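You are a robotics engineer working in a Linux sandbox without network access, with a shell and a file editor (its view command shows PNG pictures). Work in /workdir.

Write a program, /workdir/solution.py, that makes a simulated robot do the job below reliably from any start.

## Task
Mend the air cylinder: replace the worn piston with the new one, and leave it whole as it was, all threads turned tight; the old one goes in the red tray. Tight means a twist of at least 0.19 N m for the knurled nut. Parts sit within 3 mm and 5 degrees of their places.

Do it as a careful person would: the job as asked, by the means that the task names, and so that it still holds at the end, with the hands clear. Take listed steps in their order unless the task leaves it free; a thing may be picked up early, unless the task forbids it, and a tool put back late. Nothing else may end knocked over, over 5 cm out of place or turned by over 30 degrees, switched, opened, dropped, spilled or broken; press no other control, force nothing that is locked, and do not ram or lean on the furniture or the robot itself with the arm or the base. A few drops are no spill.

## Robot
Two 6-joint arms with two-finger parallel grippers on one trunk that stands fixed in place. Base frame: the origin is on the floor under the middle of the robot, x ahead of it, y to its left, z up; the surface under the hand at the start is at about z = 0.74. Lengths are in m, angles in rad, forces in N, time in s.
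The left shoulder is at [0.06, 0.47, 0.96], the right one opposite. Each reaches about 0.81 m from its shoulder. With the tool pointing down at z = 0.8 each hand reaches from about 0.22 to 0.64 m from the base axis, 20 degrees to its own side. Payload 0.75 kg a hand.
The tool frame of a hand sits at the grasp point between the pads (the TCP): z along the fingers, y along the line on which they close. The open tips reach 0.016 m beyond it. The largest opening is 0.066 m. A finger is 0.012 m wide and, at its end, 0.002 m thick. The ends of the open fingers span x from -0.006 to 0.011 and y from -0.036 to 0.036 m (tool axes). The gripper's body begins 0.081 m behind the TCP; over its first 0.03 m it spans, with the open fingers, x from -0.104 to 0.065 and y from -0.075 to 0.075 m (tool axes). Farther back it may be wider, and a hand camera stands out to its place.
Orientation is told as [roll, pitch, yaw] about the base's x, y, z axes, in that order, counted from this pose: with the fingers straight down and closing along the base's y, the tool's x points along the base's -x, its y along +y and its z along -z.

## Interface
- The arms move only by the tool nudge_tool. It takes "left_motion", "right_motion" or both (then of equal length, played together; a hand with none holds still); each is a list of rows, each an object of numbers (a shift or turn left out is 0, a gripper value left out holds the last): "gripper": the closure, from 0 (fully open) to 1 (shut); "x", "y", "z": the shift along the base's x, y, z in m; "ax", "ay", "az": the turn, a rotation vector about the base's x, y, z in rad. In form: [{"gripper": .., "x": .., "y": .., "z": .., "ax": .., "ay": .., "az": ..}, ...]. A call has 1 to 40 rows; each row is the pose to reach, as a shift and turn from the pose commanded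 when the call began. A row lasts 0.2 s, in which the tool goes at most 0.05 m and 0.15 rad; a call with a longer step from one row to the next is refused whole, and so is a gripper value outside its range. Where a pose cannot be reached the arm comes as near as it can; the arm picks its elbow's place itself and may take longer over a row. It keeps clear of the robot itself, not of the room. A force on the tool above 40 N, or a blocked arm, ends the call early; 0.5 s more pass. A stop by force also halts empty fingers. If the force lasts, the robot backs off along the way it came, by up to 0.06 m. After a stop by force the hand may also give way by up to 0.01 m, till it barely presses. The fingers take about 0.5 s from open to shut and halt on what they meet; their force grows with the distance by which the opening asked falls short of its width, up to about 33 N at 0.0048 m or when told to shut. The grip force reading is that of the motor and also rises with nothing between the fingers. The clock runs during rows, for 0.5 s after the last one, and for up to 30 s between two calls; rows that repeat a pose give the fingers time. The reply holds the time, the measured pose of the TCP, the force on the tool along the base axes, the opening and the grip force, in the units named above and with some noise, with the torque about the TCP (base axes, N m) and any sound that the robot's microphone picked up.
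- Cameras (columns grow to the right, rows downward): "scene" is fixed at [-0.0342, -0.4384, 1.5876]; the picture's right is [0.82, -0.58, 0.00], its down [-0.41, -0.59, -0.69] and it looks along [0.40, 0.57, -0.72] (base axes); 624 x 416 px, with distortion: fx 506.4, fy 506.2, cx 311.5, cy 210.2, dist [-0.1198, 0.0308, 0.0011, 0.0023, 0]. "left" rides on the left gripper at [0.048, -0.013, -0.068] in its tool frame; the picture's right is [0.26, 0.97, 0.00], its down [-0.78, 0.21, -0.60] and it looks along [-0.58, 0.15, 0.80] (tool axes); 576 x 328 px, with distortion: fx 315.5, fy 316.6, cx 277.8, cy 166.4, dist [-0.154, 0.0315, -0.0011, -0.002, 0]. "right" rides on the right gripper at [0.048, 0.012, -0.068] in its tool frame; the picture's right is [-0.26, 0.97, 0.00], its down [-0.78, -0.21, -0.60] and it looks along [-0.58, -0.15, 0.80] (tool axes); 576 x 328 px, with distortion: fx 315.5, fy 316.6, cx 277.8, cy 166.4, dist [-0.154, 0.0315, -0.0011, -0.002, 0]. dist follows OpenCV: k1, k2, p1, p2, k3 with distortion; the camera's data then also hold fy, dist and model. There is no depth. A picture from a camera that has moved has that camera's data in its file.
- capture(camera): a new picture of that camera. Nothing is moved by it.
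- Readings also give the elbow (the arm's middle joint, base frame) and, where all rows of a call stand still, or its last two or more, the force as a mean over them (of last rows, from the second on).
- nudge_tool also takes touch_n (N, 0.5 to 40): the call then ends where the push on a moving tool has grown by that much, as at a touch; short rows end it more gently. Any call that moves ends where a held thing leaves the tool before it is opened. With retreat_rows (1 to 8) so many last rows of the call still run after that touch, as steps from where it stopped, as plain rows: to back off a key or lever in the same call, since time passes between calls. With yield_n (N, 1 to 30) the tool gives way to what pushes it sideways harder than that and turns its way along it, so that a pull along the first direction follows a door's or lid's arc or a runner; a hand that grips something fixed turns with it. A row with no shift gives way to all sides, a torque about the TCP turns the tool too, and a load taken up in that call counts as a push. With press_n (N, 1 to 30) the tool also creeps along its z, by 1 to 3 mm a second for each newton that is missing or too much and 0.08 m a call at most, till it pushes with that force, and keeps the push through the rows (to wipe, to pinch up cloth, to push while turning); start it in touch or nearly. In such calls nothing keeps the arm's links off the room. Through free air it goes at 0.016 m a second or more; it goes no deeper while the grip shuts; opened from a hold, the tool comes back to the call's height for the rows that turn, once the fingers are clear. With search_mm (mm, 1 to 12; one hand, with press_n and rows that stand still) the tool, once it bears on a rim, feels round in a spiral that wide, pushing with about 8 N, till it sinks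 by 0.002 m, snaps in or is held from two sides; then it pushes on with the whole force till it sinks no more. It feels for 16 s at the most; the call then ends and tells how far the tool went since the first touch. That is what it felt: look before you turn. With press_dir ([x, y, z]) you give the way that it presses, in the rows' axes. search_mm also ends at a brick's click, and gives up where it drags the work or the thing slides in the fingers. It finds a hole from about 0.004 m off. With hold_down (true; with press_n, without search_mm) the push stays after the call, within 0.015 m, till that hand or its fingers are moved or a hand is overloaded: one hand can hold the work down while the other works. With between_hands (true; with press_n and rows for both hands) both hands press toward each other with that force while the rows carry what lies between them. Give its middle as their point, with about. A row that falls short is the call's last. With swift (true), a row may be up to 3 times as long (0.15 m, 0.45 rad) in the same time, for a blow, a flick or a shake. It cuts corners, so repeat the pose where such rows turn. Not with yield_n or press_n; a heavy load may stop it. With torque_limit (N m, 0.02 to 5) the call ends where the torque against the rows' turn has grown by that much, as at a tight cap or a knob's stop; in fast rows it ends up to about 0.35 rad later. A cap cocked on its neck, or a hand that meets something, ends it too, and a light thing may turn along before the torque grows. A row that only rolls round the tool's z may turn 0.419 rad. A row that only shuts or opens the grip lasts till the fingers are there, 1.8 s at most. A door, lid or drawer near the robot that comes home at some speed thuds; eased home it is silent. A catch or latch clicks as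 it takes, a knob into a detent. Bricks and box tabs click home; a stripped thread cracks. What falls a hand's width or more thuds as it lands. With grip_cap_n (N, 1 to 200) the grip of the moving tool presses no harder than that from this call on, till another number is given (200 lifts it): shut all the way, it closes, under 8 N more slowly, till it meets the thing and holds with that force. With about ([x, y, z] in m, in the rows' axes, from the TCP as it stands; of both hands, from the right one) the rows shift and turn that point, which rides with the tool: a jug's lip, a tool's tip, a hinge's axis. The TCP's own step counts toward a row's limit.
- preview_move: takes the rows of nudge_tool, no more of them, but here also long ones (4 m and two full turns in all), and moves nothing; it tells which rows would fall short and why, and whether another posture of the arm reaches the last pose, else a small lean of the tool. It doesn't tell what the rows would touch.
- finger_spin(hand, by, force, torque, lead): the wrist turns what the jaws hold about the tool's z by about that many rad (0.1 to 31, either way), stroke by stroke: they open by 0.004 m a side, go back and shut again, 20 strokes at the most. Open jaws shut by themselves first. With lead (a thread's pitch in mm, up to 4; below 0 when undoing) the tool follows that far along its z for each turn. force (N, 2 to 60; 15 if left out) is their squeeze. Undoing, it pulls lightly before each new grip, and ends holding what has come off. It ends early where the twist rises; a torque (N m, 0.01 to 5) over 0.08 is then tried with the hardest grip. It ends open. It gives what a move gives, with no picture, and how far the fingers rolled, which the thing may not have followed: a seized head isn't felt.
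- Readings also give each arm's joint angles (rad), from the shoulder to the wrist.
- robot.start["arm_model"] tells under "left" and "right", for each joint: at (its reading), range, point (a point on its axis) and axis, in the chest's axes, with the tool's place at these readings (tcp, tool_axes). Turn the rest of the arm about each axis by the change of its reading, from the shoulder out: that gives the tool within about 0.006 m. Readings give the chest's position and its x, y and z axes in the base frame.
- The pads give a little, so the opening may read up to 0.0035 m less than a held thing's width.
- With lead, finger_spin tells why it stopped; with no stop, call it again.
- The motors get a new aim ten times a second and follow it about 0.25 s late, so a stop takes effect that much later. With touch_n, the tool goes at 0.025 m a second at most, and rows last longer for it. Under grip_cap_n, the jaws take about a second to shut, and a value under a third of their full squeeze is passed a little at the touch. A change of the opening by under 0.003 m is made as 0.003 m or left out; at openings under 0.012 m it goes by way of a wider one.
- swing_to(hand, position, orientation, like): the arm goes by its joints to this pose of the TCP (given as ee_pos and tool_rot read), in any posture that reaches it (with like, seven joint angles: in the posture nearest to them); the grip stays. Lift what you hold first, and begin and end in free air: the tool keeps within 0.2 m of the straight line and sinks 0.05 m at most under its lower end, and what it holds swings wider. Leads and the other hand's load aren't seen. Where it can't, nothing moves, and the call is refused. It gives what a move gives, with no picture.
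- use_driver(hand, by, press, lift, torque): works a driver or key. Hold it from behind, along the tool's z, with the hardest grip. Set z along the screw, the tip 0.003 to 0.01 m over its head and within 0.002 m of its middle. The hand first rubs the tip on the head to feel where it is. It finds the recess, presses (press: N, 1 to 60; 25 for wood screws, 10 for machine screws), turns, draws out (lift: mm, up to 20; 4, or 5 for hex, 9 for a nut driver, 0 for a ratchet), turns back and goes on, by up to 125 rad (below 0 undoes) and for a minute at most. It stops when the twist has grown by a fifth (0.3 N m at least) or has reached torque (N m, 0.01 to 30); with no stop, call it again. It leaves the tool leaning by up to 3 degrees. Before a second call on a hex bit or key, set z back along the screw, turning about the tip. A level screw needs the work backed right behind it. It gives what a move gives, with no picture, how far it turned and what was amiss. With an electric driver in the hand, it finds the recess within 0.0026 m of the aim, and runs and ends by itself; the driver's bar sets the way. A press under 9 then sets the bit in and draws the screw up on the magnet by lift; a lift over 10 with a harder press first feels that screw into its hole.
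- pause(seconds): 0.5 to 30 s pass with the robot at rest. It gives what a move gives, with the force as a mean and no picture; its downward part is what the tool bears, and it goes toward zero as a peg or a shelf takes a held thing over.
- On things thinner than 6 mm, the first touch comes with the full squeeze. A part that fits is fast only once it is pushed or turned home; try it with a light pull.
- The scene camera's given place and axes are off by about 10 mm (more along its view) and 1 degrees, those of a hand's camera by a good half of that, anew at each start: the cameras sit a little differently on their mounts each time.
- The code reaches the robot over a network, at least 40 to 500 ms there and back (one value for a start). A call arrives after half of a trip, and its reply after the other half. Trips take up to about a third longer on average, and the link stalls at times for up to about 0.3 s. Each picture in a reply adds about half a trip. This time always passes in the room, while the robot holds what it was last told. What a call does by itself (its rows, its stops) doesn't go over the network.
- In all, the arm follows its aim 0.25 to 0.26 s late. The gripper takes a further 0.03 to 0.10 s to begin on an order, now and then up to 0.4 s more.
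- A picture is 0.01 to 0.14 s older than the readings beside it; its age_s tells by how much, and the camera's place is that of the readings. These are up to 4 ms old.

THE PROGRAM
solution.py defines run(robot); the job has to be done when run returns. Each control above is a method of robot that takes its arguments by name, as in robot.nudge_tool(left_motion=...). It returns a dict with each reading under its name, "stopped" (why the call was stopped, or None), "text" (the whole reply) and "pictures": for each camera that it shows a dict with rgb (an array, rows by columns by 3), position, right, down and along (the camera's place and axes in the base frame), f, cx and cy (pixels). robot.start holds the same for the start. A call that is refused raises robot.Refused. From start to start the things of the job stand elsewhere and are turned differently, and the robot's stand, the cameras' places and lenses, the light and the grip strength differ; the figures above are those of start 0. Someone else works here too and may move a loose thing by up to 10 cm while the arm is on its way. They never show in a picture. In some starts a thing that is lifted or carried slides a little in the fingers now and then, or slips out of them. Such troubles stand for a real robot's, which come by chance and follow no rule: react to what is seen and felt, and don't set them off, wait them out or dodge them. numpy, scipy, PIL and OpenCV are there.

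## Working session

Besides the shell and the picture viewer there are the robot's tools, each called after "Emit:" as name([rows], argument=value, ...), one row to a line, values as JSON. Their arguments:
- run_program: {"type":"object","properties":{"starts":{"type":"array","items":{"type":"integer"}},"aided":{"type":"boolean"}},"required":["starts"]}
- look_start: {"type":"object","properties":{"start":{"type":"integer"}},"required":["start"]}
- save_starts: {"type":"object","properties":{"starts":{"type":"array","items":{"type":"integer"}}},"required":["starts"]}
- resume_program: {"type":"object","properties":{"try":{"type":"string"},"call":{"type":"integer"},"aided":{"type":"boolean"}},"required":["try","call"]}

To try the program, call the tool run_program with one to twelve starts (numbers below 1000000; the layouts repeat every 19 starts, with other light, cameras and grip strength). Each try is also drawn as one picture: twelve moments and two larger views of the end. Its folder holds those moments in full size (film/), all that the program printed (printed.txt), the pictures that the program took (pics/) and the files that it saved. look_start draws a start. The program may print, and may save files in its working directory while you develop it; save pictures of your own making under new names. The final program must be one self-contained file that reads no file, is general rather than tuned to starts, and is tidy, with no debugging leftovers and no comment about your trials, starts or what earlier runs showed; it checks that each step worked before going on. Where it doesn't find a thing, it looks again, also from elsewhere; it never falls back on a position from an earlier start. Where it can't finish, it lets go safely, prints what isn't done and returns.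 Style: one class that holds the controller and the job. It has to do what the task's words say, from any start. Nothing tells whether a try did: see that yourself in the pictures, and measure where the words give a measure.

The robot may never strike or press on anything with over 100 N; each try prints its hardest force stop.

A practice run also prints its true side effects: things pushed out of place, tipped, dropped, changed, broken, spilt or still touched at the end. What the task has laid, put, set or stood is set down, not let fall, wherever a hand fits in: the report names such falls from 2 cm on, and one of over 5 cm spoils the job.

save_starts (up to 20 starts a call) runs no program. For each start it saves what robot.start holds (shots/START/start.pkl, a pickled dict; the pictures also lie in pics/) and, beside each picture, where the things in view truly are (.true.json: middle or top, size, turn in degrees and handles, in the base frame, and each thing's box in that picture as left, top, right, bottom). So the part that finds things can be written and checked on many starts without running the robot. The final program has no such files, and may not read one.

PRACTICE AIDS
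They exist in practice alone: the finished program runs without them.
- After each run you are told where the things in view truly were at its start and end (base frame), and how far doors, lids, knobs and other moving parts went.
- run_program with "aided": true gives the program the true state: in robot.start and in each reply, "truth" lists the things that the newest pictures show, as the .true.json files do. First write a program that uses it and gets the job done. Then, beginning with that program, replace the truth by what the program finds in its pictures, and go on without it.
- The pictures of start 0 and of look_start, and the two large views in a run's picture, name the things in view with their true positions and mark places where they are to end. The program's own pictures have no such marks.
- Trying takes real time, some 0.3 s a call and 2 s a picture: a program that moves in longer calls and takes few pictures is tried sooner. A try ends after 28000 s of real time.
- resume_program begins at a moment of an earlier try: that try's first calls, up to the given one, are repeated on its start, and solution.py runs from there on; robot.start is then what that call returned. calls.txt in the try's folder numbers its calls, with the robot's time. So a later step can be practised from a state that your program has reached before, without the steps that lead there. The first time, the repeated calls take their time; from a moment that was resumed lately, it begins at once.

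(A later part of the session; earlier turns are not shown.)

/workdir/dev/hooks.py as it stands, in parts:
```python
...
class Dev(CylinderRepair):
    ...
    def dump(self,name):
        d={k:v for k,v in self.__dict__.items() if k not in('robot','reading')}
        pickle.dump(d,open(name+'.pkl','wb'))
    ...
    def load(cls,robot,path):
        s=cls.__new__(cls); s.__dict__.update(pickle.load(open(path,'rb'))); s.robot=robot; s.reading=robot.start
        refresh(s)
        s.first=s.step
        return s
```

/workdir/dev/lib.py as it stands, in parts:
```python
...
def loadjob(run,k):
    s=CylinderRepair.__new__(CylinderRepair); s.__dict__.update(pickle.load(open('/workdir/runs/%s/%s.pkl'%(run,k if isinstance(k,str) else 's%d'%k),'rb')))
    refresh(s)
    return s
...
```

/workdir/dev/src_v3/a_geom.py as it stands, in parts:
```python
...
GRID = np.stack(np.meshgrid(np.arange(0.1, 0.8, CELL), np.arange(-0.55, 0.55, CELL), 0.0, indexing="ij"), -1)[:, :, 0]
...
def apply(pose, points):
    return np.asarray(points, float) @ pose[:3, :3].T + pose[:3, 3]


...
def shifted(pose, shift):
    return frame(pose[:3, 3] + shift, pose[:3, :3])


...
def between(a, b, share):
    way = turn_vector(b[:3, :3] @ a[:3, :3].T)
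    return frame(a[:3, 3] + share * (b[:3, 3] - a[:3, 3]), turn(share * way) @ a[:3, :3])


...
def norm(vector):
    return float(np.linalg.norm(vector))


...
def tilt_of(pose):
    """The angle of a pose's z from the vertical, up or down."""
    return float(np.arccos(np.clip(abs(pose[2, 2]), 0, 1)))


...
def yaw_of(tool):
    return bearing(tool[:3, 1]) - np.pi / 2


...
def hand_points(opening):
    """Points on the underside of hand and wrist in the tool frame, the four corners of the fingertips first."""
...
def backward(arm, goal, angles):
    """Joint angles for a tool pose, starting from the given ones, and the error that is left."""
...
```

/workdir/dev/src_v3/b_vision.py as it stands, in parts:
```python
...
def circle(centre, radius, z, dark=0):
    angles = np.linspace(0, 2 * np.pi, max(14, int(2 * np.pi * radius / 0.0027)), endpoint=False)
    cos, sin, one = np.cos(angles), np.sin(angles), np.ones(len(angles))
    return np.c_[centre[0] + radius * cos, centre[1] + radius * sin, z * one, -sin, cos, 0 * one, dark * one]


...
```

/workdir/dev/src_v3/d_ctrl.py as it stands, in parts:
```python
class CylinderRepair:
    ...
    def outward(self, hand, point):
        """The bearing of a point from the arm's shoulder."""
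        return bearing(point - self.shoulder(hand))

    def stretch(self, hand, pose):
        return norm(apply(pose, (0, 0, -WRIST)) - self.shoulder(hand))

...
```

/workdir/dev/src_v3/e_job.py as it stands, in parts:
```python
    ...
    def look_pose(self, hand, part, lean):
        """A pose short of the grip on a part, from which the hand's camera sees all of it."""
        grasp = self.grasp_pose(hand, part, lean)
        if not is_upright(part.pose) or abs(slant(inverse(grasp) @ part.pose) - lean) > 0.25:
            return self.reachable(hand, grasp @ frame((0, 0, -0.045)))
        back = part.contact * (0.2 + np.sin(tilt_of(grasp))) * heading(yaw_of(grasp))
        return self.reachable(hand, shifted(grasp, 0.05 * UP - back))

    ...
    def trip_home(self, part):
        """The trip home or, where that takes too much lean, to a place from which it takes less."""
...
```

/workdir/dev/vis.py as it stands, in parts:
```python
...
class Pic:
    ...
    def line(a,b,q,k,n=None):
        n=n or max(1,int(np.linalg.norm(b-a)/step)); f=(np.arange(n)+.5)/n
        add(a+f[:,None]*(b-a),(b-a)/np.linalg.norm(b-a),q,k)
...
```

Emit:
run_program(starts=[1,2,3])

```text
start 1: the program ran to its end; ended at 85 s after 270 calls; force stops 0; side effects: none; picture: runs/029_start1/film.png
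truly, at the start (base frame, m): new piston middle [0.387, 0.104, 0.802], turned -128.0 degrees; cylinder head middle [0.476, -0.11, 0.839], turned -90.0 degrees; knurled nut middle [0.438, -0.072, 0.846], turned -90.0 degrees; knurled nut middle [0.514, -0.072, 0.846], turned -90.0 degrees; knurled nut middle [0.438, -0.148, 0.846], turned -90.0 degrees; knurled nut middle [0.514, -0.148, 0.846], turned -90.0 degrees; worn piston middle [0.476, -0.11, 0.832], turned -90.0 degrees; red tray top [0.547, 0.096, 0.744], turned -96.0 degrees; black lead middle [0.438, 0.29, 0.743]; red tray middle [0.547, 0.096, 0.755], turned -96.0 degrees
truly, at the end (base frame, m): new piston middle [0.387, 0.104, 0.802], turned -128.0 degrees; cylinder head middle [0.476, -0.11, 0.839], turned -90.0 degrees; knurled nut middle [0.438, -0.072, 0.846], turned -90.0 degrees; knurled nut middle [0.514, -0.072, 0.846], turned -90.0 degrees; knurled nut middle [0.438, -0.148, 0.846], turned -90.0 degrees; knurled nut middle [0.514, -0.148, 0.846], turned -90.0 degrees; worn piston middle [0.476, -0.11, 0.832], turned -90.0 degrees; red tray top [0.547, 0.096, 0.744], turned -96.0 degrees; black lead middle [0.438, 0.39, 0.743]; black lead middle [0.438, 0.29, 0.743]; black plug middle [0.562, 0.464, 0.746], turned -90.0 degrees; black plug middle [0.562, 0.415, 0.746], turned -90.0 degrees; black plug middle [0.562, 0.365, 0.746], turned -90.0 degrees; black plug middle [0.562, 0.315, 0.746], turned -90.0 degrees; black plug middle [0.562, 0.265, 0.746], turned -90.0 degrees

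start 2: the program ran to its end; ended at 53 s after 270 calls; force stops 0; side effects: none; picture: runs/029_start2/film.png
truly, at the start (base frame, m): new piston middle [0.51, -0.178, 0.802], turned -157.0 degrees; cylinder head middle [0.376, -0.16, 0.839], turned -90.0 degrees; knurled nut middle [0.338, -0.122, 0.846], turned -90.0 degrees; knurled nut middle [0.414, -0.122, 0.846], turned -90.0 degrees; knurled nut middle [0.338, -0.198, 0.846], turned -90.0 degrees; knurled nut middle [0.414, -0.198, 0.846], turned -90.0 degrees; worn piston middle [0.376, -0.16, 0.832], turned -90.0 degrees; red tray top [0.381, 0.081, 0.744], turned -87.0 degrees; red tray middle [0.381, 0.081, 0.755], turned -87.0 degrees; black plug middle [0.462, 0.215, 0.746], turned -90.0 degrees; black lead middle [0.338, 0.24, 0.743]; black plug middle [0.462, 0.265, 0.746], turned -90.0 degrees; black plug middle [0.462, 0.315, 0.746], turned -90.0 degrees; black lead middle [0.338, 0.34, 0.743]; cylinder leaflet middle [0.725, -0.109, 0.873], turned -90.0 degrees; black plug middle [0.462, 0.365, 0.746], turned -90.0 degrees
truly, at the end (base frame, m): new piston middle [0.51, -0.178, 0.802], turned -157.0 degrees; cylinder head middle [0.376, -0.16, 0.839], turned -90.0 degrees; knurled nut middle [0.338, -0.122, 0.846], turned -90.0 degrees; knurled nut middle [0.414, -0.122, 0.846], turned -90.0 degrees; knurled nut middle [0.338, -0.198, 0.846], turned -90.0 degrees; knurled nut middle [0.414, -0.198, 0.846], turned -90.0 degrees; worn piston middle [0.376, -0.16, 0.832], turned -90.0 degrees; red tray top [0.381, 0.081, 0.744], turned -87.0 degrees; black lead middle [0.338, 0.34, 0.743]; black plug middle [0.462, 0.414, 0.746], turned -90.0 degrees; black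 plug middle [0.462, 0.365, 0.746], turned -90.0 degrees; black plug middle [0.462, 0.315, 0.746], turned -90.0 degrees; black lead middle [0.338, 0.24, 0.743]; black plug middle [0.462, 0.265, 0.746], turned -90.0 degrees; yellow plug middle [0.462, 0.664, 0.746], turned -90.0 degrees; black plug middle [0.462, 0.215, 0.746], turned -90.0 degrees

start 3: the program ran to its end; ended at 50 s after 270 calls; force stops 0; side effects: none; picture: runs/029_start3/film.png
truly, at the start (base frame, m): new piston middle [0.333, 0.22, 0.802], turned 21.0 degrees; cylinder head middle [0.426, -0.01, 0.839], turned -90.0 degrees; knurled nut middle [0.388, 0.028, 0.846], turned -90.0 degrees; knurled nut middle [0.464, 0.028, 0.846], turned -90.0 degrees; knurled nut middle [0.388, -0.048, 0.846], turned -90.0 degrees; knurled nut middle [0.464, -0.048, 0.846], turned -90.0 degrees; worn piston middle [0.426, -0.01, 0.832], turned -90.0 degrees; red tray top [0.52, 0.146, 0.744], turned 75.0 degrees; red tray middle [0.52, 0.146, 0.755], turned 75.0 degrees; black lead middle [0.388, 0.39, 0.743]; black plug middle [0.512, 0.365, 0.746], turned -90.0 degrees; black plug middle [0.512, 0.415, 0.746], turned -90.0 degrees; black lead middle [0.388, 0.49, 0.743]
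truly, at the end (base frame, m): new piston middle [0.333, 0.22, 0.802], turned 21.0 degrees; cylinder head middle [0.426, -0.01, 0.839], turned -90.0 degrees; knurled nut middle [0.388, 0.028, 0.846], turned -90.0 degrees; knurled nut middle [0.464, 0.028, 0.846], turned -90.0 degrees; knurled nut middle [0.388, -0.048, 0.846], turned -90.0 degrees; knurled nut middle [0.464, -0.048, 0.846], turned -90.0 degrees; worn piston middle [0.426, -0.01, 0.832], turned -90.0 degrees; red tray top [0.52, 0.146, 0.744], turned 75.0 degrees; black lead middle [0.388, 0.49, 0.743]; black lead middle [0.388, 0.39, 0.743]; black plug middle [0.512, 0.415, 0.746], turned -90.0 degrees; black plug middle [0.512, 0.365, 0.746], turned -90.0 degrees
```

```bash
cd /workdir; cat > dev/an8.py <<'EOF'
exec(open('/workdir/dev/lib.py').read())
import re,collections
D=[];why=collections.Counter()
for s in (1,2,3):
    out,arms=pickle.load(open('/workdir/runs/029_start%d/probe.pkl'%s,'rb'))
    for h,poses,t in out:
        m=re.search(r'\(row (\d+): ([^;]*); short by ([\d.]+) m and ([\d.]+) rad',t)
        if not m: why[t[:50]]+=1; continue
        why[m.group(2)]+=1
        r=int(m.group(1))
        if "robot's body" in m.group(2) and r>1:
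            D.append((h,poses[r-2],poses[r-1],float(m.group(3))))
print(why)
pickle.dump(D,open('/workdir/dev/body.pkl','wb'))
rows=[]
for h,ok,bad,sh in D:
    mid=between(ok,bad,.5)
    p=apply(mid,hand_points(.066)); w=apply(mid,(0,0,-.2))
    k=p[:,0].argmin()
    rows.append((abs(p[k,1]),p[k,2],p[k,0],*w,tilt_of(mid),sh))
rows=np.array(rows); rows=rows[rows[:,0].argsort()]
for r in rows[::6]: print(r.round(3))
EOF
python3 dev/an8.py
```

```text
Counter({"the arm would meet the robot's body": 370, 'every row is in reach': 231, 'joint 2 at its end (1 is at the shoulder)': 58, 'the arm is stretched': 57, 'joint 6 at its end (1 is at the shoulder)': 55, "the arm can't take that pose from this posture": 4, 'joint 5 at its end (1 is at the shoulder)': 3, 'joint 4 at its end (1 is at the shoulder)': 2})
[ 0.     0.872  0.151  0.23  -0.024  1.     0.     0.01 ]
[0.004 0.874 0.09  0.199 0.002 0.998 0.124 0.006]
[0.008 0.954 0.151 0.208 0.024 0.931 0.549 0.01 ]
[ 0.012  0.872  0.123  0.222 -0.03   1.     0.     0.01 ]
[0.016 0.872 0.141 0.238 0.014 1.    0.    0.004]
[ 0.021  0.966  0.147  0.208 -0.024  0.945  0.388  0.004]
[0.024 0.828 0.091 0.193 0.01  0.957 0.178 0.006]
[0.028 0.972 0.013 0.076 0.033 0.985 0.899 0.009]
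[ 0.033  0.957  0.127  0.188 -0.038  0.939  0.462  0.005]
[0.038 0.961 0.101 0.164 0.037 0.955 0.686 0.004]
[ 0.043  0.872  0.129  0.23  -0.04   1.     0.     0.007]
[ 0.046  0.832  0.132  0.23  -0.025  0.96   0.     0.01 ]
[0.051 0.832 0.159 0.253 0.087 0.96  0.    0.005]
[0.06  0.879 0.087 0.149 0.073 0.886 0.891 0.005]
[0.067 0.832 0.146 0.245 0.086 0.96  0.    0.01 ]
[ 0.072  0.995  0.105  0.167 -0.076  0.981  0.444  0.005]
[0.08  0.872 0.151 0.238 0.029 1.    0.    0.004]
[0.086 0.832 0.142 0.23  0.036 0.96  0.    0.004]
[0.092 0.835 0.095 0.204 0.021 0.935 0.833 0.006]
[0.099 0.872 0.156 0.238 0.108 1.    0.    0.005]
[ 0.104  0.872  0.124  0.207 -0.047  1.     0.     0.009]
[0.109 0.833 0.154 0.234 0.044 0.96  0.055 0.003]
[ 0.116  0.91   0.122  0.185 -0.121  0.898  0.812  0.011]
[0.125 0.85  0.096 0.215 0.157 0.96  0.    0.004]
[0.131 0.872 0.141 0.238 0.161 1.    0.    0.004]
[0.14  0.837 0.115 0.221 0.097 0.956 0.202 0.006]
[0.143 0.827 0.096 0.2   0.141 0.956 0.212 0.006]
[ 0.148  0.832  0.146  0.245 -0.131  0.96   0.     0.009]
[0.154 0.854 0.128 0.234 0.233 0.951 0.301 0.01 ]
[ 0.163  0.807  0.147  0.206 -0.126  0.955  0.228  0.011]
[ 0.179  0.834  0.152  0.213 -0.075  0.944  0.4    0.009]
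[0.183 0.882 0.111 0.174 0.171 0.889 0.867 0.005]
[ 0.191  0.89   0.102  0.222 -0.169  1.     0.     0.008]
[0.194 0.859 0.129 0.212 0.207 0.998 0.143 0.007]
[0.201 0.974 0.15  0.209 0.203 0.948 0.352 0.006]
[ 0.208  0.826  0.163  0.234 -0.269  0.96   0.06   0.003]
[0.216 0.872 0.131 0.23  0.232 1.    0.    0.011]
[ 0.228  0.85   0.09   0.207 -0.266  0.96   0.     0.008]
[0.233 1.033 0.04  0.104 0.235 1.025 0.6   0.007]
[0.236 0.872 0.124 0.222 0.214 1.    0.    0.009]
[ 0.244  0.821  0.147  0.223 -0.202  0.959  0.111  0.004]
[0.253 0.872 0.123 0.215 0.296 1.    0.    0.009]
[0.259 0.832 0.171 0.238 0.335 0.96  0.    0.003]
[ 0.261  1.009  0.128  0.188 -0.262  0.987  0.357  0.009]
[0.276 0.872 0.152 0.237 0.331 1.    0.01  0.004]
[0.283 0.832 0.145 0.245 0.287 0.96  0.    0.005]
[0.295 0.932 0.023 0.115 0.337 1.06  0.    0.011]
[ 0.309  0.914  0.096  0.159 -0.397  1.036  0.5    0.007]
[ 0.32   0.832  0.174  0.253 -0.297  0.96   0.     0.006]
[ 0.329  0.922  0.054  0.14  -0.342  1.059  0.107  0.005]
[0.337 0.832 0.163 0.238 0.405 0.96  0.    0.004]
[0.342 0.832 0.171 0.253 0.35  0.96  0.    0.005]
[ 0.358  1.141  0.081  0.138 -0.367  1.113  0.269  0.005]
[0.367 0.986 0.002 0.093 0.406 1.116 0.211 0.008]
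[0.372 0.85  0.161 0.253 0.291 0.96  0.    0.004]
[0.381 0.872 0.155 0.238 0.389 1.    0.    0.004]
[ 0.401  0.832  0.135  0.23  -0.368  0.96   0.     0.006]
[0.406 0.981 0.022 0.118 0.408 1.115 0.224 0.008]
[0.416 0.872 0.149 0.23  0.356 1.    0.    0.01 ]
[0.432 0.912 0.097 0.178 0.474 1.047 0.362 0.009]
[0.446 0.832 0.143 0.23  0.396 0.96  0.    0.004]
[0.469 0.85  0.164 0.253 0.385 0.96  0.    0.005]
```

```bash
cd /workdir; cat > dev/an9.py <<'EOF'
exec(open('/workdir/dev/lib.py').read())
import re
from scipy.optimize import least_squares
D=pickle.load(open('/workdir/dev/body.pkl','rb'))
M=np.array([between(a,b,.5) for h,a,b,s in D])
def gap(P,X,Z):
    dx=P[...,0]-X; dz=P[...,2]-Z
    return np.where((dx>0)&(dz>0),np.hypot(dx,dz),np.maximum(dx,dz))
def pts(c): return np.einsum('nij,kj->nki',M[:,:3,:3],c)+M[:,None,:3,3]
H=hand_points(.066)
best=[]
for X in np.arange(.08,.17,.005):
  for Z in np.arange(.82,.98,.01):
    g=gap(pts(H),X,Z).min(1); best.append((g.std(),X,Z,g.mean(),g.max(),g.min()))
for b in sorted(best)[:5]: print(np.round(b,3))
def model(p):
    c=p[2:].reshape(-1,4); return (gap(pts(c[:,:3]),p[0],p[1])-c[:,3]).min(1)
rng=np.random.default_rng(0)
for K in (1,2,3,4,5):
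    res=[]
    for t in range(25):
        p0=np.r_[.1,.9,np.c_[rng.normal(0,.02,K),rng.normal(0,.03,K),rng.uniform(-.2,0,K),rng.uniform(.04,.1,K)].ravel()]
        r=least_squares(lambda p:np.r_[model(p),.01*(p[0]-.1)],p0,loss='soft_l1',f_scale=.004); res.append((r.cost,r.x))
    c,x=min(res,key=lambda a:a[0]); e=model(x); print(K,x[:2].round(3),x[2:].reshape(-1,4).round(3).tolist(),'std %.4f max %.3f min %.3f'%(e.std(),e.max(),e.min()))
EOF
python3 dev/an9.py
```

```text
[ 0.015  0.16   0.84   0.007  0.064 -0.027]
[ 0.015  0.165  0.84   0.003  0.064 -0.032]
[ 0.015  0.165  0.85  -0.     0.054 -0.036]
[ 0.015  0.155  0.84   0.01   0.064 -0.026]
[ 0.015  0.16   0.85   0.003  0.054 -0.034]
1 [-1.474 -0.51 ] [[-0.004, -0.002, -0.072, 2.183]] std 0.0141 max 0.043 min -0.052
2 [-0.012  0.702] [[-0.001, -0.039, 0.006, 0.232], [-0.002, 0.011, -0.091, 0.289]] std 0.0129 max 0.063 min -0.033
3 [-0.024  0.735] [[0.003, 0.035, -0.063, 0.257], [-0.241, 0.045, -0.113, 0.11], [0.002, -0.032, -0.063, 0.26]] std 0.0108 max 0.038 min -0.043
4 [0.144 0.836] [[-0.1, 0.0, -0.124, 0.044], [0.003, 0.039, -0.081, 0.07], [0.004, -0.036, -0.083, 0.073], [0.01, 0.006, 0.038, 0.046]] std 0.0090 max 0.028 min -0.060
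5 [0.216 0.889] [[-0.002, 0.002, -0.021, -0.011], [0.007, -0.036, -0.089, -0.001], [0.005, 0.042, -0.084, -0.006], [-0.008, -0.029, 0.092, -0.061], [-0.078, -0.003, -0.119, -0.012]] std 0.0068 max 0.037 min -0.044
```

```bash
cd /workdir; cat > dev/an10.py <<'EOF'
exec(open('/workdir/dev/lib.py').read())
D=pickle.load(open('/workdir/dev/body.pkl','rb'))
M=np.array([between(a,b,.5) for h,a,b,s in D])
im=np.full((900,1500,3),255,np.uint8)
for m in M:
    c=apply(m,(0,0,-.085)); t=tilt_of(m)
    col=(0,0,255) if t<.01 else (255,0,0) if t<.5 else (0,160,0)
    cv2.circle(im,(int(c[0]*2000),int(900-(c[2]-.75)*2000)),3,col,-1)
    colz=cv2.applyColorMap(np.uint8([[np.clip((c[2]-.8)*900,0,255)]]),cv2.COLORMAP_JET)[0,0].tolist()
    cv2.circle(im,(700+int(c[0]*2000),int(880-abs(c[1])*1700)),4,colz,-1)
for x in np.arange(0,.35,.05):
    for o in (0,700): cv2.line(im,(o+int(x*2000),0),(o+int(x*2000),900),(200,200,200)); cv2.putText(im,'%.2f'%x,(o+int(x*2000),15),0,.4,(0,0,0))
for z in np.arange(.8,1.2,.05): cv2.putText(im,'%.2f'%z,(0,int(900-(z-.75)*2000)),0,.4,(0,0,0))
for y in np.arange(0,.5,.1): cv2.putText(im,'%.2f'%y,(700,int(880-y*1700)),0,.4,(0,0,0))
cv2.imwrite('/tmp/b.png',im)
EOF
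python3 dev/an10.py
```

```text
(no output)
```

View /tmp/b.png

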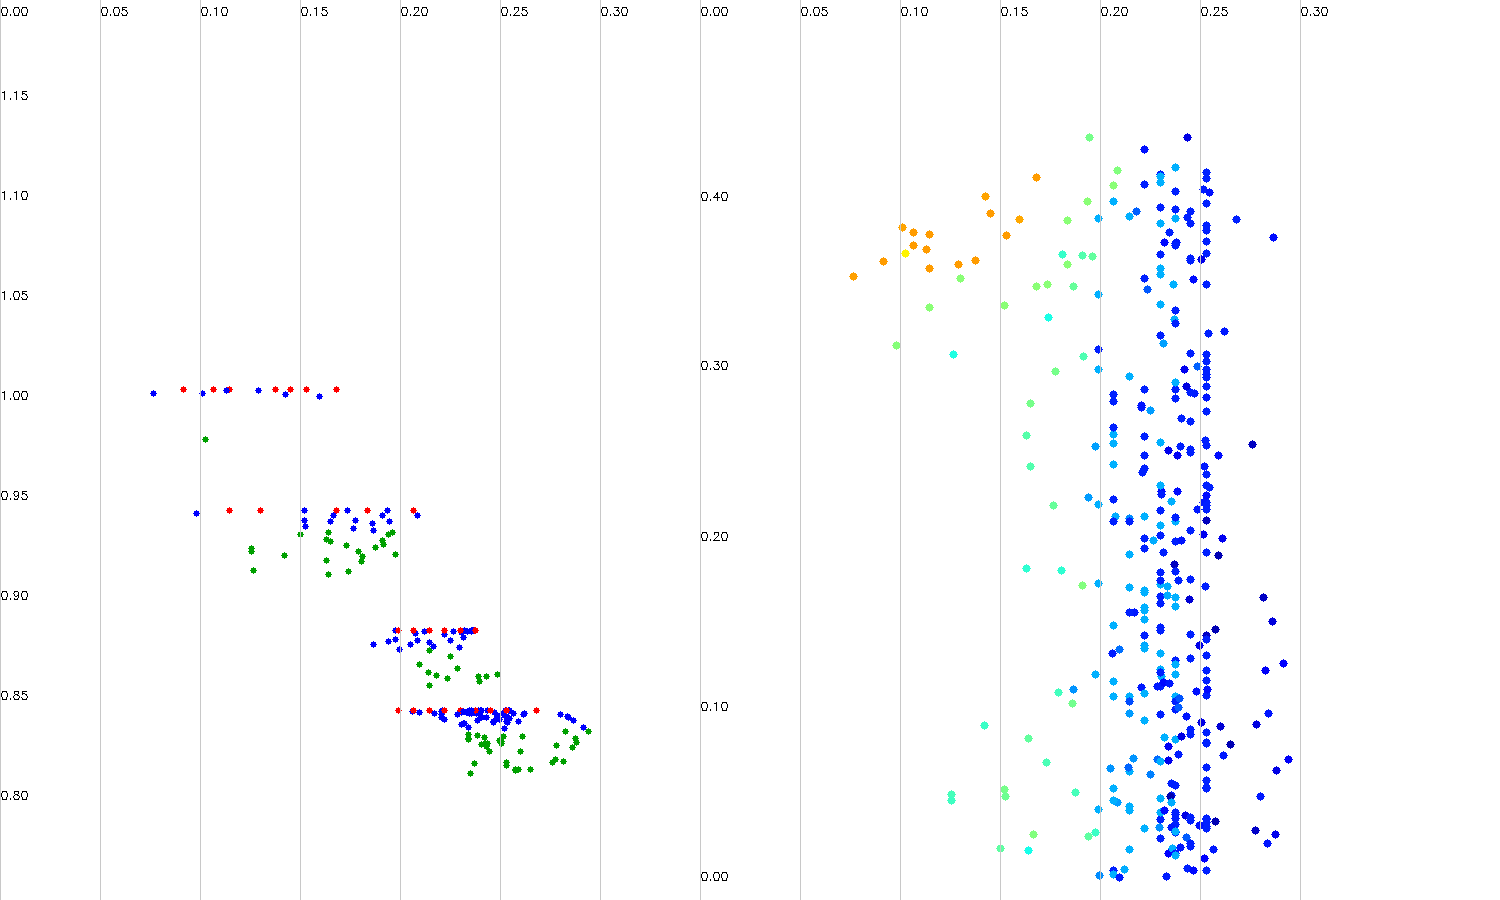

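View /workdir/runs/027_start10/film.png

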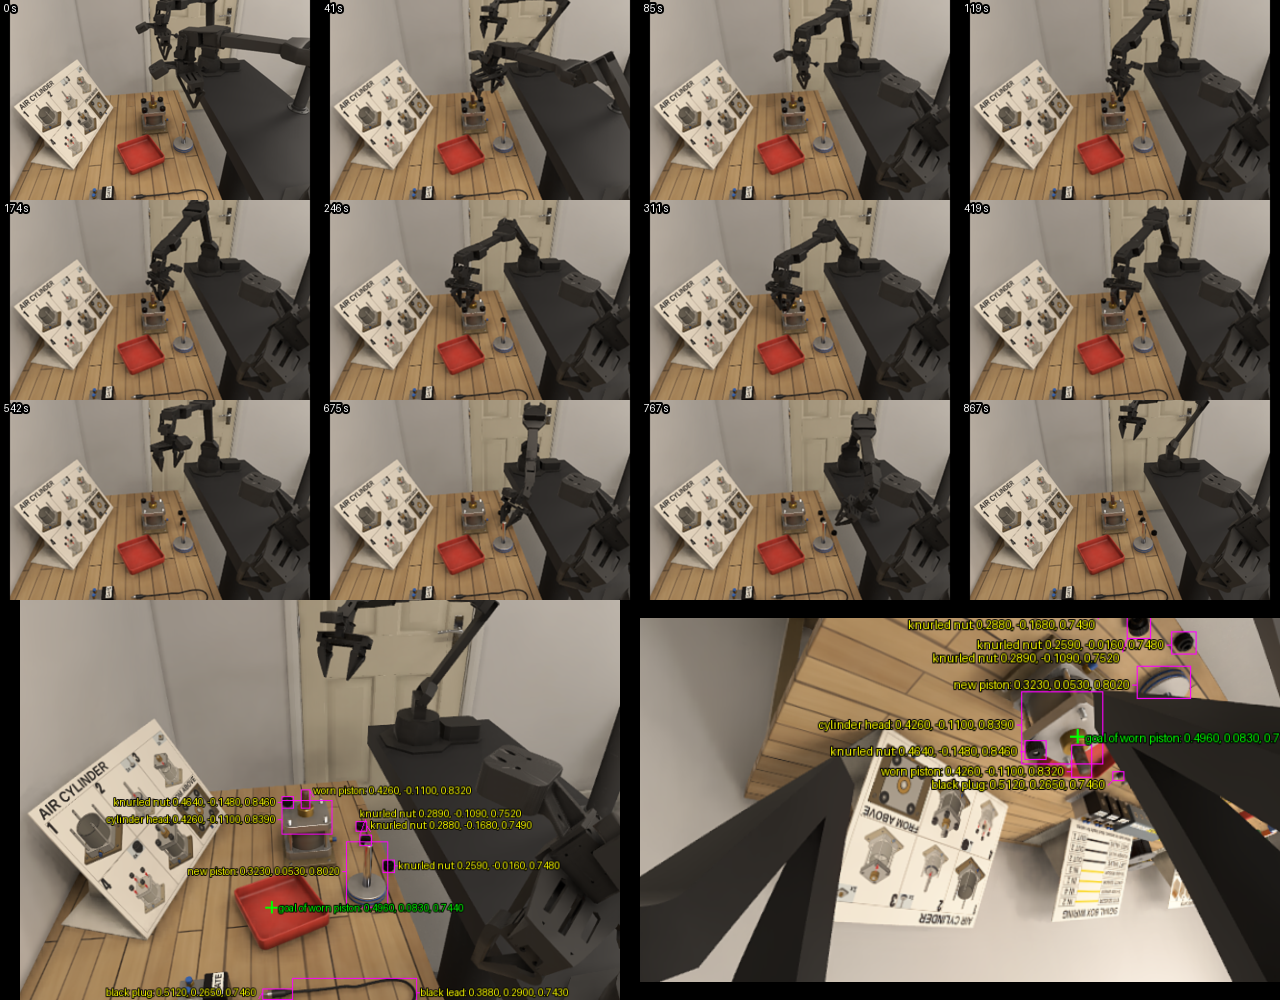

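```bash
cd /workdir; cat > dev/an11.py <<'EOF'
exec(open('/workdir/dev/lib.py').read())
from scipy.optimize import least_squares
D=pickle.load(open('/workdir/dev/body.pkl','rb'))
M=np.array([between(a,b,.5) for h,a,b,s in D])
M=M[np.abs(apply(np.eye(4),M[:,:3,3])[:,1])<.31]
print(len(M))
def gap(P,X,Y,Z):
    d=np.stack([P[...,0]-X,np.abs(P[...,1])-Y,P[...,2]-Z],-1)
    return np.linalg.norm(d.clip(min=0),axis=-1)+d.max(-1).clip(max=0)
def pts(c): return np.einsum('nij,kj->nki',M[:,:3,:3],c)+M[:,None,:3,3]
def model(p):
    c=p[5:].reshape(-1,4); P=pts(c[:,:3]); return (np.minimum(gap(P,p[0],1,p[1]),gap(P,*p[2:5]))-c[:,3]).min(1)
rng=np.random.default_rng(0)
for K in (4,5,6):
    res=[]
    for t in range(16):
        base=np.array([[-.1,0,-.124,.044],[0,.039,-.081,.07],[0,-.036,-.083,.07],[0,0,0,.03],[.05,0,-.07,.04],[0,0,-.2,.05]])[:K]
        p0=np.r_[.144,.836,.2,.15,.75,(base+rng.normal(0,.012,base.shape)).ravel()]
        r=least_squares(lambda p:np.r_[model(p),.02*(p-p0)],p0,loss='soft_l1',f_scale=.004); res.append((r.cost,r.x))
    c,x=min(res,key=lambda a:a[0]); e=model(x); print(K,x[:5].round(3),x[5:].reshape(-1,4).round(3).tolist(),'std %.4f max %.3f min %.3f'%(e.std(),e.max(),e.min()))
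H=hand_points(.066); P=pts(H)
def m2(p): return np.minimum(gap(P,p[0],1,p[1]),gap(P,*p[2:5])).min(1)-p[5]
r=least_squares(m2,[.15,.84,.2,.15,.75,.01],loss='soft_l1',f_scale=.004); e=m2(r.x); print(r.x,e.std(),np.percentile(e,[0,5,50,95,100]))
EOF
python3 dev/an11.py
```

```text
279
4 [0.202 0.873 0.284 0.31  0.775] [[-0.085, -0.006, -0.12, -0.004], [0.001, 0.051, -0.072, -0.002], [0.002, -0.038, -0.073, 0.0], [-0.001, -0.002, -0.014, -0.001]] std 0.0041 max 0.057 min -0.014
5 [0.202 0.873 0.283 0.309 0.774] [[-0.084, -0.007, -0.12, -0.004], [-0.0, 0.053, -0.07, -0.003], [0.002, -0.038, -0.073, 0.0], [-0.0, -0.002, -0.014, -0.0], [0.09, -0.013, -0.038, -0.057]] std 0.0041 max 0.057 min -0.014
6 [0.202 0.871 0.284 0.31  0.772] [[-0.084, -0.007, -0.119, -0.002], [-0.0, 0.052, -0.069, -0.002], [0.0, -0.041, -0.069, -0.001], [-0.001, -0.002, -0.012, 0.0], [0.014, 0.004, -0.083, 0.005], [0.007, 0.013, -0.209, 0.014]] std 0.0041 max 0.057 min -0.014
[ 0.2658  0.9304  0.2891  0.1879  0.8632 -0.0956] 0.007434646222458294 [-0.0264 -0.0134  0.0002  0.0073  0.0488]
```

```bash
cd /workdir; cat > dev/an12.py <<'EOF'
exec(open('/workdir/dev/lib.py').read())
D=pickle.load(open('/workdir/dev/body.pkl','rb'))
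rows=[]
for h,a,b,s in D:
    m=between(a,b,.5)
    if m[2,3]<.77 and (m[0,3]>.245 or apply(m,(0,0,-.085))[0]>.255): rows.append(np.r_[m[:3,3],m[:3,2],m[:3,0],s])
rows=np.array(rows); 
for r in rows[np.abs(rows[:,1]).argsort()][::2]: print(r.round(3))
EOF
python3 dev/an12.py
```

```text
[ 0.268  0.001  0.76   0.4    0.198 -0.895 -0.772  0.599 -0.213  0.005]
[ 0.245 -0.004  0.76   0.018  0.034 -0.999 -0.581 -0.813 -0.038  0.008]
[ 0.253  0.006  0.76   0.     0.    -1.    -0.247 -0.969  0.     0.006]
[ 0.261 -0.019  0.76   0.244 -0.003 -0.97  -0.93   0.282 -0.235  0.005]
[ 0.245  0.02   0.76   0.     0.    -1.    -0.442 -0.897  0.     0.011]
[ 0.276 -0.024  0.76   0.313  0.094 -0.945 -0.306 -0.932 -0.195  0.008]
[ 0.338 -0.029  0.76   0.707 -0.005 -0.707  0.707  0.     0.707  0.004]
[ 0.253  0.031  0.76   0.201  0.006 -0.98  -0.924 -0.33  -0.192  0.01 ]
[ 0.268 -0.031  0.76   0.139 -0.16  -0.977  0.66  -0.721  0.212  0.01 ]
[ 0.253  0.034  0.76   0.     0.    -1.     0.29  -0.957  0.     0.006]
[ 0.284 -0.034  0.76   0.371 -0.256 -0.893 -0.33   0.862 -0.385  0.005]
[ 0.315 -0.035  0.76   0.24   0.42  -0.875  0.92   0.19   0.343  0.005]
[ 0.253  0.036  0.76   0.     0.    -1.    -0.352  0.936  0.     0.004]
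[ 0.299 -0.046  0.76   0.224  0.033 -0.974  0.877 -0.443  0.186  0.004]
[ 0.292 -0.052  0.76   0.576 -0.162 -0.801  0.27  -0.887  0.374  0.01 ]
[ 0.253  0.055  0.76   0.     0.    -1.    -0.072  0.997  0.     0.004]
[ 0.268  0.056  0.76   0.08  -0.2   -0.976  0.767 -0.614  0.189  0.01 ]
[ 0.261 -0.059  0.76   0.334 -0.214 -0.918 -0.874 -0.435 -0.217  0.01 ]
[ 0.253  0.067  0.76   0.16  -0.082 -0.984 -0.893  0.413 -0.18   0.005]
[ 0.315 -0.079  0.76   0.641  0.127 -0.757  0.477 -0.838  0.264  0.01 ]
[ 0.253  0.081  0.76   0.     0.    -1.    -0.322 -0.947  0.     0.005]
[ 0.33   0.086  0.76   0.609 -0.07  -0.79   0.651 -0.526  0.547  0.006]
[ 0.253  0.087  0.76   0.     0.    -1.    -0.334 -0.943  0.     0.005]
[ 0.292 -0.088  0.76   0.6   -0.047 -0.798 -0.479  0.779 -0.405  0.004]
[ 0.245 -0.104  0.76   0.198  0.11  -0.974 -0.931  0.333 -0.151  0.011]
[ 0.322 -0.113  0.76   0.426  0.463 -0.778  0.74   0.316  0.593  0.004]
[ 0.299 -0.118  0.76   0.177 -0.24  -0.955  0.982  0.106  0.155  0.005]
[ 0.253 -0.123  0.76   0.     0.    -1.    -0.333  0.943  0.     0.005]
[ 0.245 -0.131  0.76   0.     0.    -1.    -0.504 -0.863  0.     0.009]
[ 0.276 -0.137  0.76   0.299 -0.518 -0.801 -0.055 -0.848  0.528  0.007]
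[ 0.253 -0.141  0.76   0.     0.    -1.     0.167 -0.986  0.     0.006]
[ 0.245  0.145  0.76   0.     0.    -1.     0.674  0.739  0.     0.004]
[ 0.245 -0.146  0.76   0.161 -0.354 -0.921 -0.951  0.193 -0.241  0.009]
[ 0.322  0.15   0.76   0.762  0.037 -0.646  0.302  0.863  0.405  0.007]
[ 0.253  0.168  0.76   0.001 -0.059 -0.998  0.039 -0.998  0.059  0.005]
[ 0.245 -0.176  0.76   0.074 -0.    -0.997 -0.942 -0.328 -0.07   0.005]
[ 0.253 -0.186  0.76   0.041 -0.57  -0.821 -0.355 -0.776  0.521  0.009]
[ 0.292  0.195  0.76   0.55   0.352 -0.757 -0.443  0.892  0.093  0.004]
[ 0.245 -0.206  0.76   0.     0.    -1.    -0.427  0.904  0.     0.011]
[ 0.245  0.206  0.76   0.08  -0.518 -0.852 -0.727 -0.616  0.305  0.006]
[ 0.253  0.22   0.76   0.     0.    -1.    -0.285 -0.958  0.     0.005]
[ 0.253  0.222  0.76   0.     0.    -1.    -0.026  1.     0.     0.004]
[ 0.261  0.225  0.76   0.074 -0.066 -0.995  0.13   0.99  -0.056  0.004]
[ 0.253 -0.232  0.76   0.     0.    -1.     0.105 -0.994  0.     0.006]
[ 0.261  0.234  0.76   0.143  0.196 -0.97   0.035  0.979  0.202  0.009]
[ 0.261  0.244  0.76   0.355  0.186 -0.916 -0.873  0.418 -0.253  0.011]
[ 0.261  0.248  0.76   0.26   0.226 -0.939 -0.961  0.151 -0.23   0.006]
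[ 0.245  0.251  0.76   0.     0.    -1.    -0.42   0.908  0.     0.01 ]
[ 0.245 -0.253  0.76   0.     0.    -1.    -0.592 -0.806  0.     0.006]
[ 0.253 -0.256  0.76   0.001  0.033 -0.999 -0.203  0.979  0.032  0.006]
[ 0.245 -0.27   0.76   0.     0.    -1.    -0.433  0.901  0.     0.011]
[ 0.253  0.273  0.76   0.066 -0.157 -0.985 -0.201 -0.969  0.141  0.011]
[ 0.253  0.276  0.76   0.     0.    -1.    -0.191  0.982  0.     0.004]
[ 0.245  0.287  0.76   0.     0.    -1.    -0.612 -0.791  0.     0.005]
[ 0.261  0.291  0.76   0.312  0.456 -0.833 -0.948  0.208 -0.241  0.009]
[ 0.253 -0.297  0.76   0.     0.    -1.     0.092  0.996  0.     0.006]
[ 0.253  0.3    0.76   0.     0.    -1.     0.434  0.901  0.     0.004]
[ 0.253  0.309  0.76   0.     0.    -1.    -0.274 -0.962  0.     0.005]
[ 0.292 -0.311  0.76   0.571 -0.24  -0.786  0.247 -0.862  0.442  0.01 ]
[ 0.261  0.326  0.76   0.075  0.058 -0.995  0.374  0.924  0.082  0.003]
[ 0.276  0.345  0.76   0.348 -0.095 -0.933 -0.562  0.775 -0.288  0.005]
[ 0.253  0.35   0.76   0.     0.    -1.     0.266  0.964  0.     0.005]
[ 0.245 -0.366  0.76   0.     0.    -1.    -0.613 -0.79   0.     0.005]
[ 0.253 -0.369  0.76   0.     0.    -1.     0.071  0.997  0.     0.006]
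[ 0.253  0.375  0.76   0.     0.    -1.     0.006 -1.     0.     0.005]
[ 0.253 -0.382  0.76   0.     0.    -1.     0.484  0.875  0.     0.003]
[ 0.245  0.386  0.76   0.     0.    -1.    -0.484  0.875  0.     0.009]
[ 0.261  0.389  0.76   0.201 -0.561 -0.803 -0.656 -0.686  0.315  0.006]
[ 0.245 -0.393  0.76   0.     0.    -1.     0.965 -0.262  0.     0.005]
[ 0.253  0.398  0.76   0.     0.    -1.    -0.195  0.981  0.     0.004]
[ 0.253  0.412  0.76   0.     0.    -1.    -0.406  0.914  0.     0.003]
```

```bash
cd /workdir; cat > dev/an13.py <<'EOF'
exec(open('/workdir/dev/lib.py').read())
from scipy.optimize import least_squares, differential_evolution
D=pickle.load(open('/workdir/dev/body.pkl','rb'))
M=np.array([between(a,b,.5) for h,a,b,s in D])
M=M[(np.abs(M[:,1,3])<.33)]
def pts(c): return np.einsum('nij,kj->nki',M[:,:3,:3],c)+M[:,None,:3,3]
def model(p):
    c=np.array([(p[0],0,p[1]),(0,p[2],p[3]),(0,-p[2],p[3]),(0,0,p[4])]); P=pts(c)
    lim=np.interp(P[...,2],[.76,.8,.86,.9,.95],p[5:10])
    return (P[...,0]-lim).min(1)
w=np.where(M[:,2,3]<.82,1,.2)
def cost(p):
    e=model(p); return (w*np.where(e>0,30*e,-e)).mean()
r=differential_evolution(cost,[(-.15,-.05),(-.16,-.08),(.02,.08),(-.11,-.05),(-.04,.04)]+[(.1,.3)]*3+[(0,.3),(-.3,.25)],seed=1,maxiter=400,tol=1e-4)
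e=model(r.x); print(r.x.round(3),np.percentile(e,[0,5,25,50,75,95,99,100]))
for k in np.argsort(-e)[:6]: print(e[k].round(3),M[k][:3,3],M[k][:3,2],M[k][:3,0])
EOF
python3 dev/an13.py
```

```text
[-0.06  -0.154  0.02  -0.083  0.014  0.129  0.249  0.229  0.212 -0.3  ] [-0.1256 -0.0453 -0.0204 -0.0106 -0.0034 -0.0003  0.0015  0.0023]
0.002 [0.2377 0.1817 0.76  ] [ 0.  0. -1.] [-0.9998  0.0188  0.    ]
0.002 [ 0.2454 -0.273   0.76  ] [ 0.0563 -0.0204 -0.9982] [-0.9804 -0.1901 -0.0514]
0.002 [ 0.2377 -0.1289  0.76  ] [ 0.  0. -1.] [-0.9986 -0.0527  0.    ]
0.002 [0.2377 0.2134 0.76  ] [ 0.  0. -1.] [-0.9984  0.0557  0.    ]
0.001 [0.2377 0.2925 0.8   ] [ 0.  0. -1.] [-0.507   0.8619  0.    ]
0.001 [0.2608 0.3263 0.76  ] [ 0.075   0.0584 -0.9955] [0.3745 0.9236 0.0824]
```

```bash
cd /workdir; cat > dev/t1.py <<'EOF'
exec(open('/workdir/dev/lib.py').read())
j=loadjob('027_start3','l523')
n=j.nuts[3]; print(n.pose[:3,3], n.dropped, n.pose[2,2])
t=j.trip_home(n); print(t.hand,t.lean)
p=j.look_pose(t.hand,n,t.lean); print(p, yaw_of(p)-j.outward(t.hand,n.pose[:3,3]), j.stretch(t.hand,p))
a=j.arms[t.hand]
for q7 in (0,2,-2):
    print(backward(a,shifted(p,-a.errors[6:9]),np.r_[a.angles[:5],q7]+a.errors[:6]))
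print(a.angles,a.limits)
for s in (0,1,2,3,4,7,10,11,13,15,17,18):
    j=loadjob('027_start%d'%s,1); g=GRID[j.bench]; c=j.cylinder[:3,3]
    near=g[np.abs(g[:,1]-c[1])<.2]
    print(s,c[:2].round(3),'xmin',np.percentile(near[:,0],.5).round(3),'y',np.percentile(g[:,1],[.3,99.7]).round(3)-c[1].round(3))
EOF
python3 dev/t1.py; sed -n '/lifting off the head/,/putting the worn/p' runs/027_start4/dev.log | cut -c1-200
```

```text
[ 0.2804 -0.0187  0.7405] False 0.9999989076291985
right 0.0
[[ 0.9989  0.0475  0.      0.2797]
 [ 0.0475 -0.9989  0.     -0.0188]
 [ 0.      0.     -1.      0.8085]
 [ 0.      0.      0.      1.    ]] -4.183185307179587 0.5148842092696201
(array([ 1.0901,  0.7357,  1.3058, -0.0008,  1.0996,  3.0543]), np.float64(1.1293567138363643))
(array([ 1.0901,  0.7357,  1.3058, -0.0008,  1.0996,  3.0543]), np.float64(1.1293601351865625))
(array([ 1.0901,  0.7354,  1.3064, -0.0008,  1.0994, -2.0994]), np.float64(1.1505393252703167e-09))
[-0.2603 -0.5851  2.1717  0.5385  1.3733 -1.1798] [[-3.0543 -1.8151  0.23   -3.0543 -1.8326 -3.0543]
 [ 3.0543  1.2217  3.1067  3.0543  2.1991  3.0543]]
0 [ 0.316 -0.023] xmin 0.165 y [-0.382  0.568]
1 [ 0.465 -0.09 ] xmin 0.29 y [-0.315  0.635]
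2 [ 0.38  -0.172] xmin 0.21 y [-0.308  0.621]
3 [ 0.418 -0.021] xmin 0.25 y [-0.324  0.551]
4 [0.423 0.027] xmin 0.245 y [-0.312  0.518]
7 [0.424 0.053] xmin 0.25 y [-0.308  0.492]
10 [ 0.409 -0.11 ] xmin 0.235 y [-0.315  0.595]
11 [ 0.477 -0.158] xmin 0.305 y [-0.312  0.498]
13 [ 0.41  -0.111] xmin 0.235 y [-0.319  0.486]
15 [ 0.412 -0.113] xmin 0.24 y [-0.317  0.483]
17 [ 0.383 -0.048] xmin 0.21 y [-0.319  0.563]
18 [ 0.441 -0.069] xmin 0.27 y [-0.351  0.539]
== #251 t=688.2 lifting off the head cpu 48
  #259 sight left False 0.76 34 0.0 0.5 -0.0 1.1 -0.9 -1.4
 #259 near head [(0.92, 157), (0.45, 85), (0.39, 82), (0.29, 64)] [-0.   0.4  0.5] err [-0.   0.4  0.5] tilt 0.4/0
 #259 located head left lean 0.36 [-122.7 -157.1  -82. ]
  #262 l rise 0.089 pos 0.4 -0.8 88.9 | tilt 0.36 q7 -0.05 | lag 0 -6 1 0 2 2 | F -1.0 0.4 -5.6 Mz -0.02 | open 0.0351 33.5
  #263 grip head 0.77 141 7 contact [ 2.3 -0.   9.3] axis [-0.354  0.005] at [-0.  -0.4 90.1] err [-0.  -0.4  1.1] tilt 0.4/0 F [-1.0, 0.4, -5.6]
 #265 scan scene new piston [(0.45, 110)] None 
 #265 set_down head [-122.7 -157.1  -82. ]
!! REFUSED nudge_tool the robot refused a call: row 13 steps farther than a row can; nothing moved
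!! RECOVER the robot refused a call: row 13 steps farther than a row can; nothing moved | persist attempt put_aside set_down set_down travel cross move follow follow send call call
  #268 l rise 0.010 pos 0.7 -0.8 8.6 | tilt 0.36 q7 -0.04 | lag 0 -7 -2 0 6 -1 | F 3.6 -3.4 -4.8 Mz 0.03 | open 0.0351 32.7
  #269 grip head 0.84 153 7 contact [ 2.2 -0.1  9.3] axis [-0.357  0.005] at [ 0.6 -1.  99.4] err [ 0.6 -1.   1.4] tilt 0.4/0 F [3.6, -3.4, -4.8]
 #271 scan scene new piston [(0.48, 116)] None 
 #271 set_down head [-102.7 -157.1  -82. ]
  #274 grip head 0.82 166 7 contact [1.9 0.1 9.9] axis [-0.355  0.004] at [-103.5 -157.1  -48.9] err [-2.5  0.9  0.1] tilt 0.2/0 F [0.6, -1.0, -5.8]
  #275 l release z=-0.2 tip 0.01 pos 319.4 -128.8 777.0 | tilt 0.37 q7 -0.05 | lag 0 9 -3 -2 4 -3 | F -0.9 0.0 -3.8 Mz 0.04 | open 0.0351 32.8
 #289 near head [(0.98, 205)] [-103.5 -157.4  -81.6] err [-2.5  1.6  0.4] tilt 0.4/0
 #289 located head right lean 0.00 [-102.4 -157.7  -81.9]
== #289 t=777.4 putting the worn piston in the tray cpu 53
```

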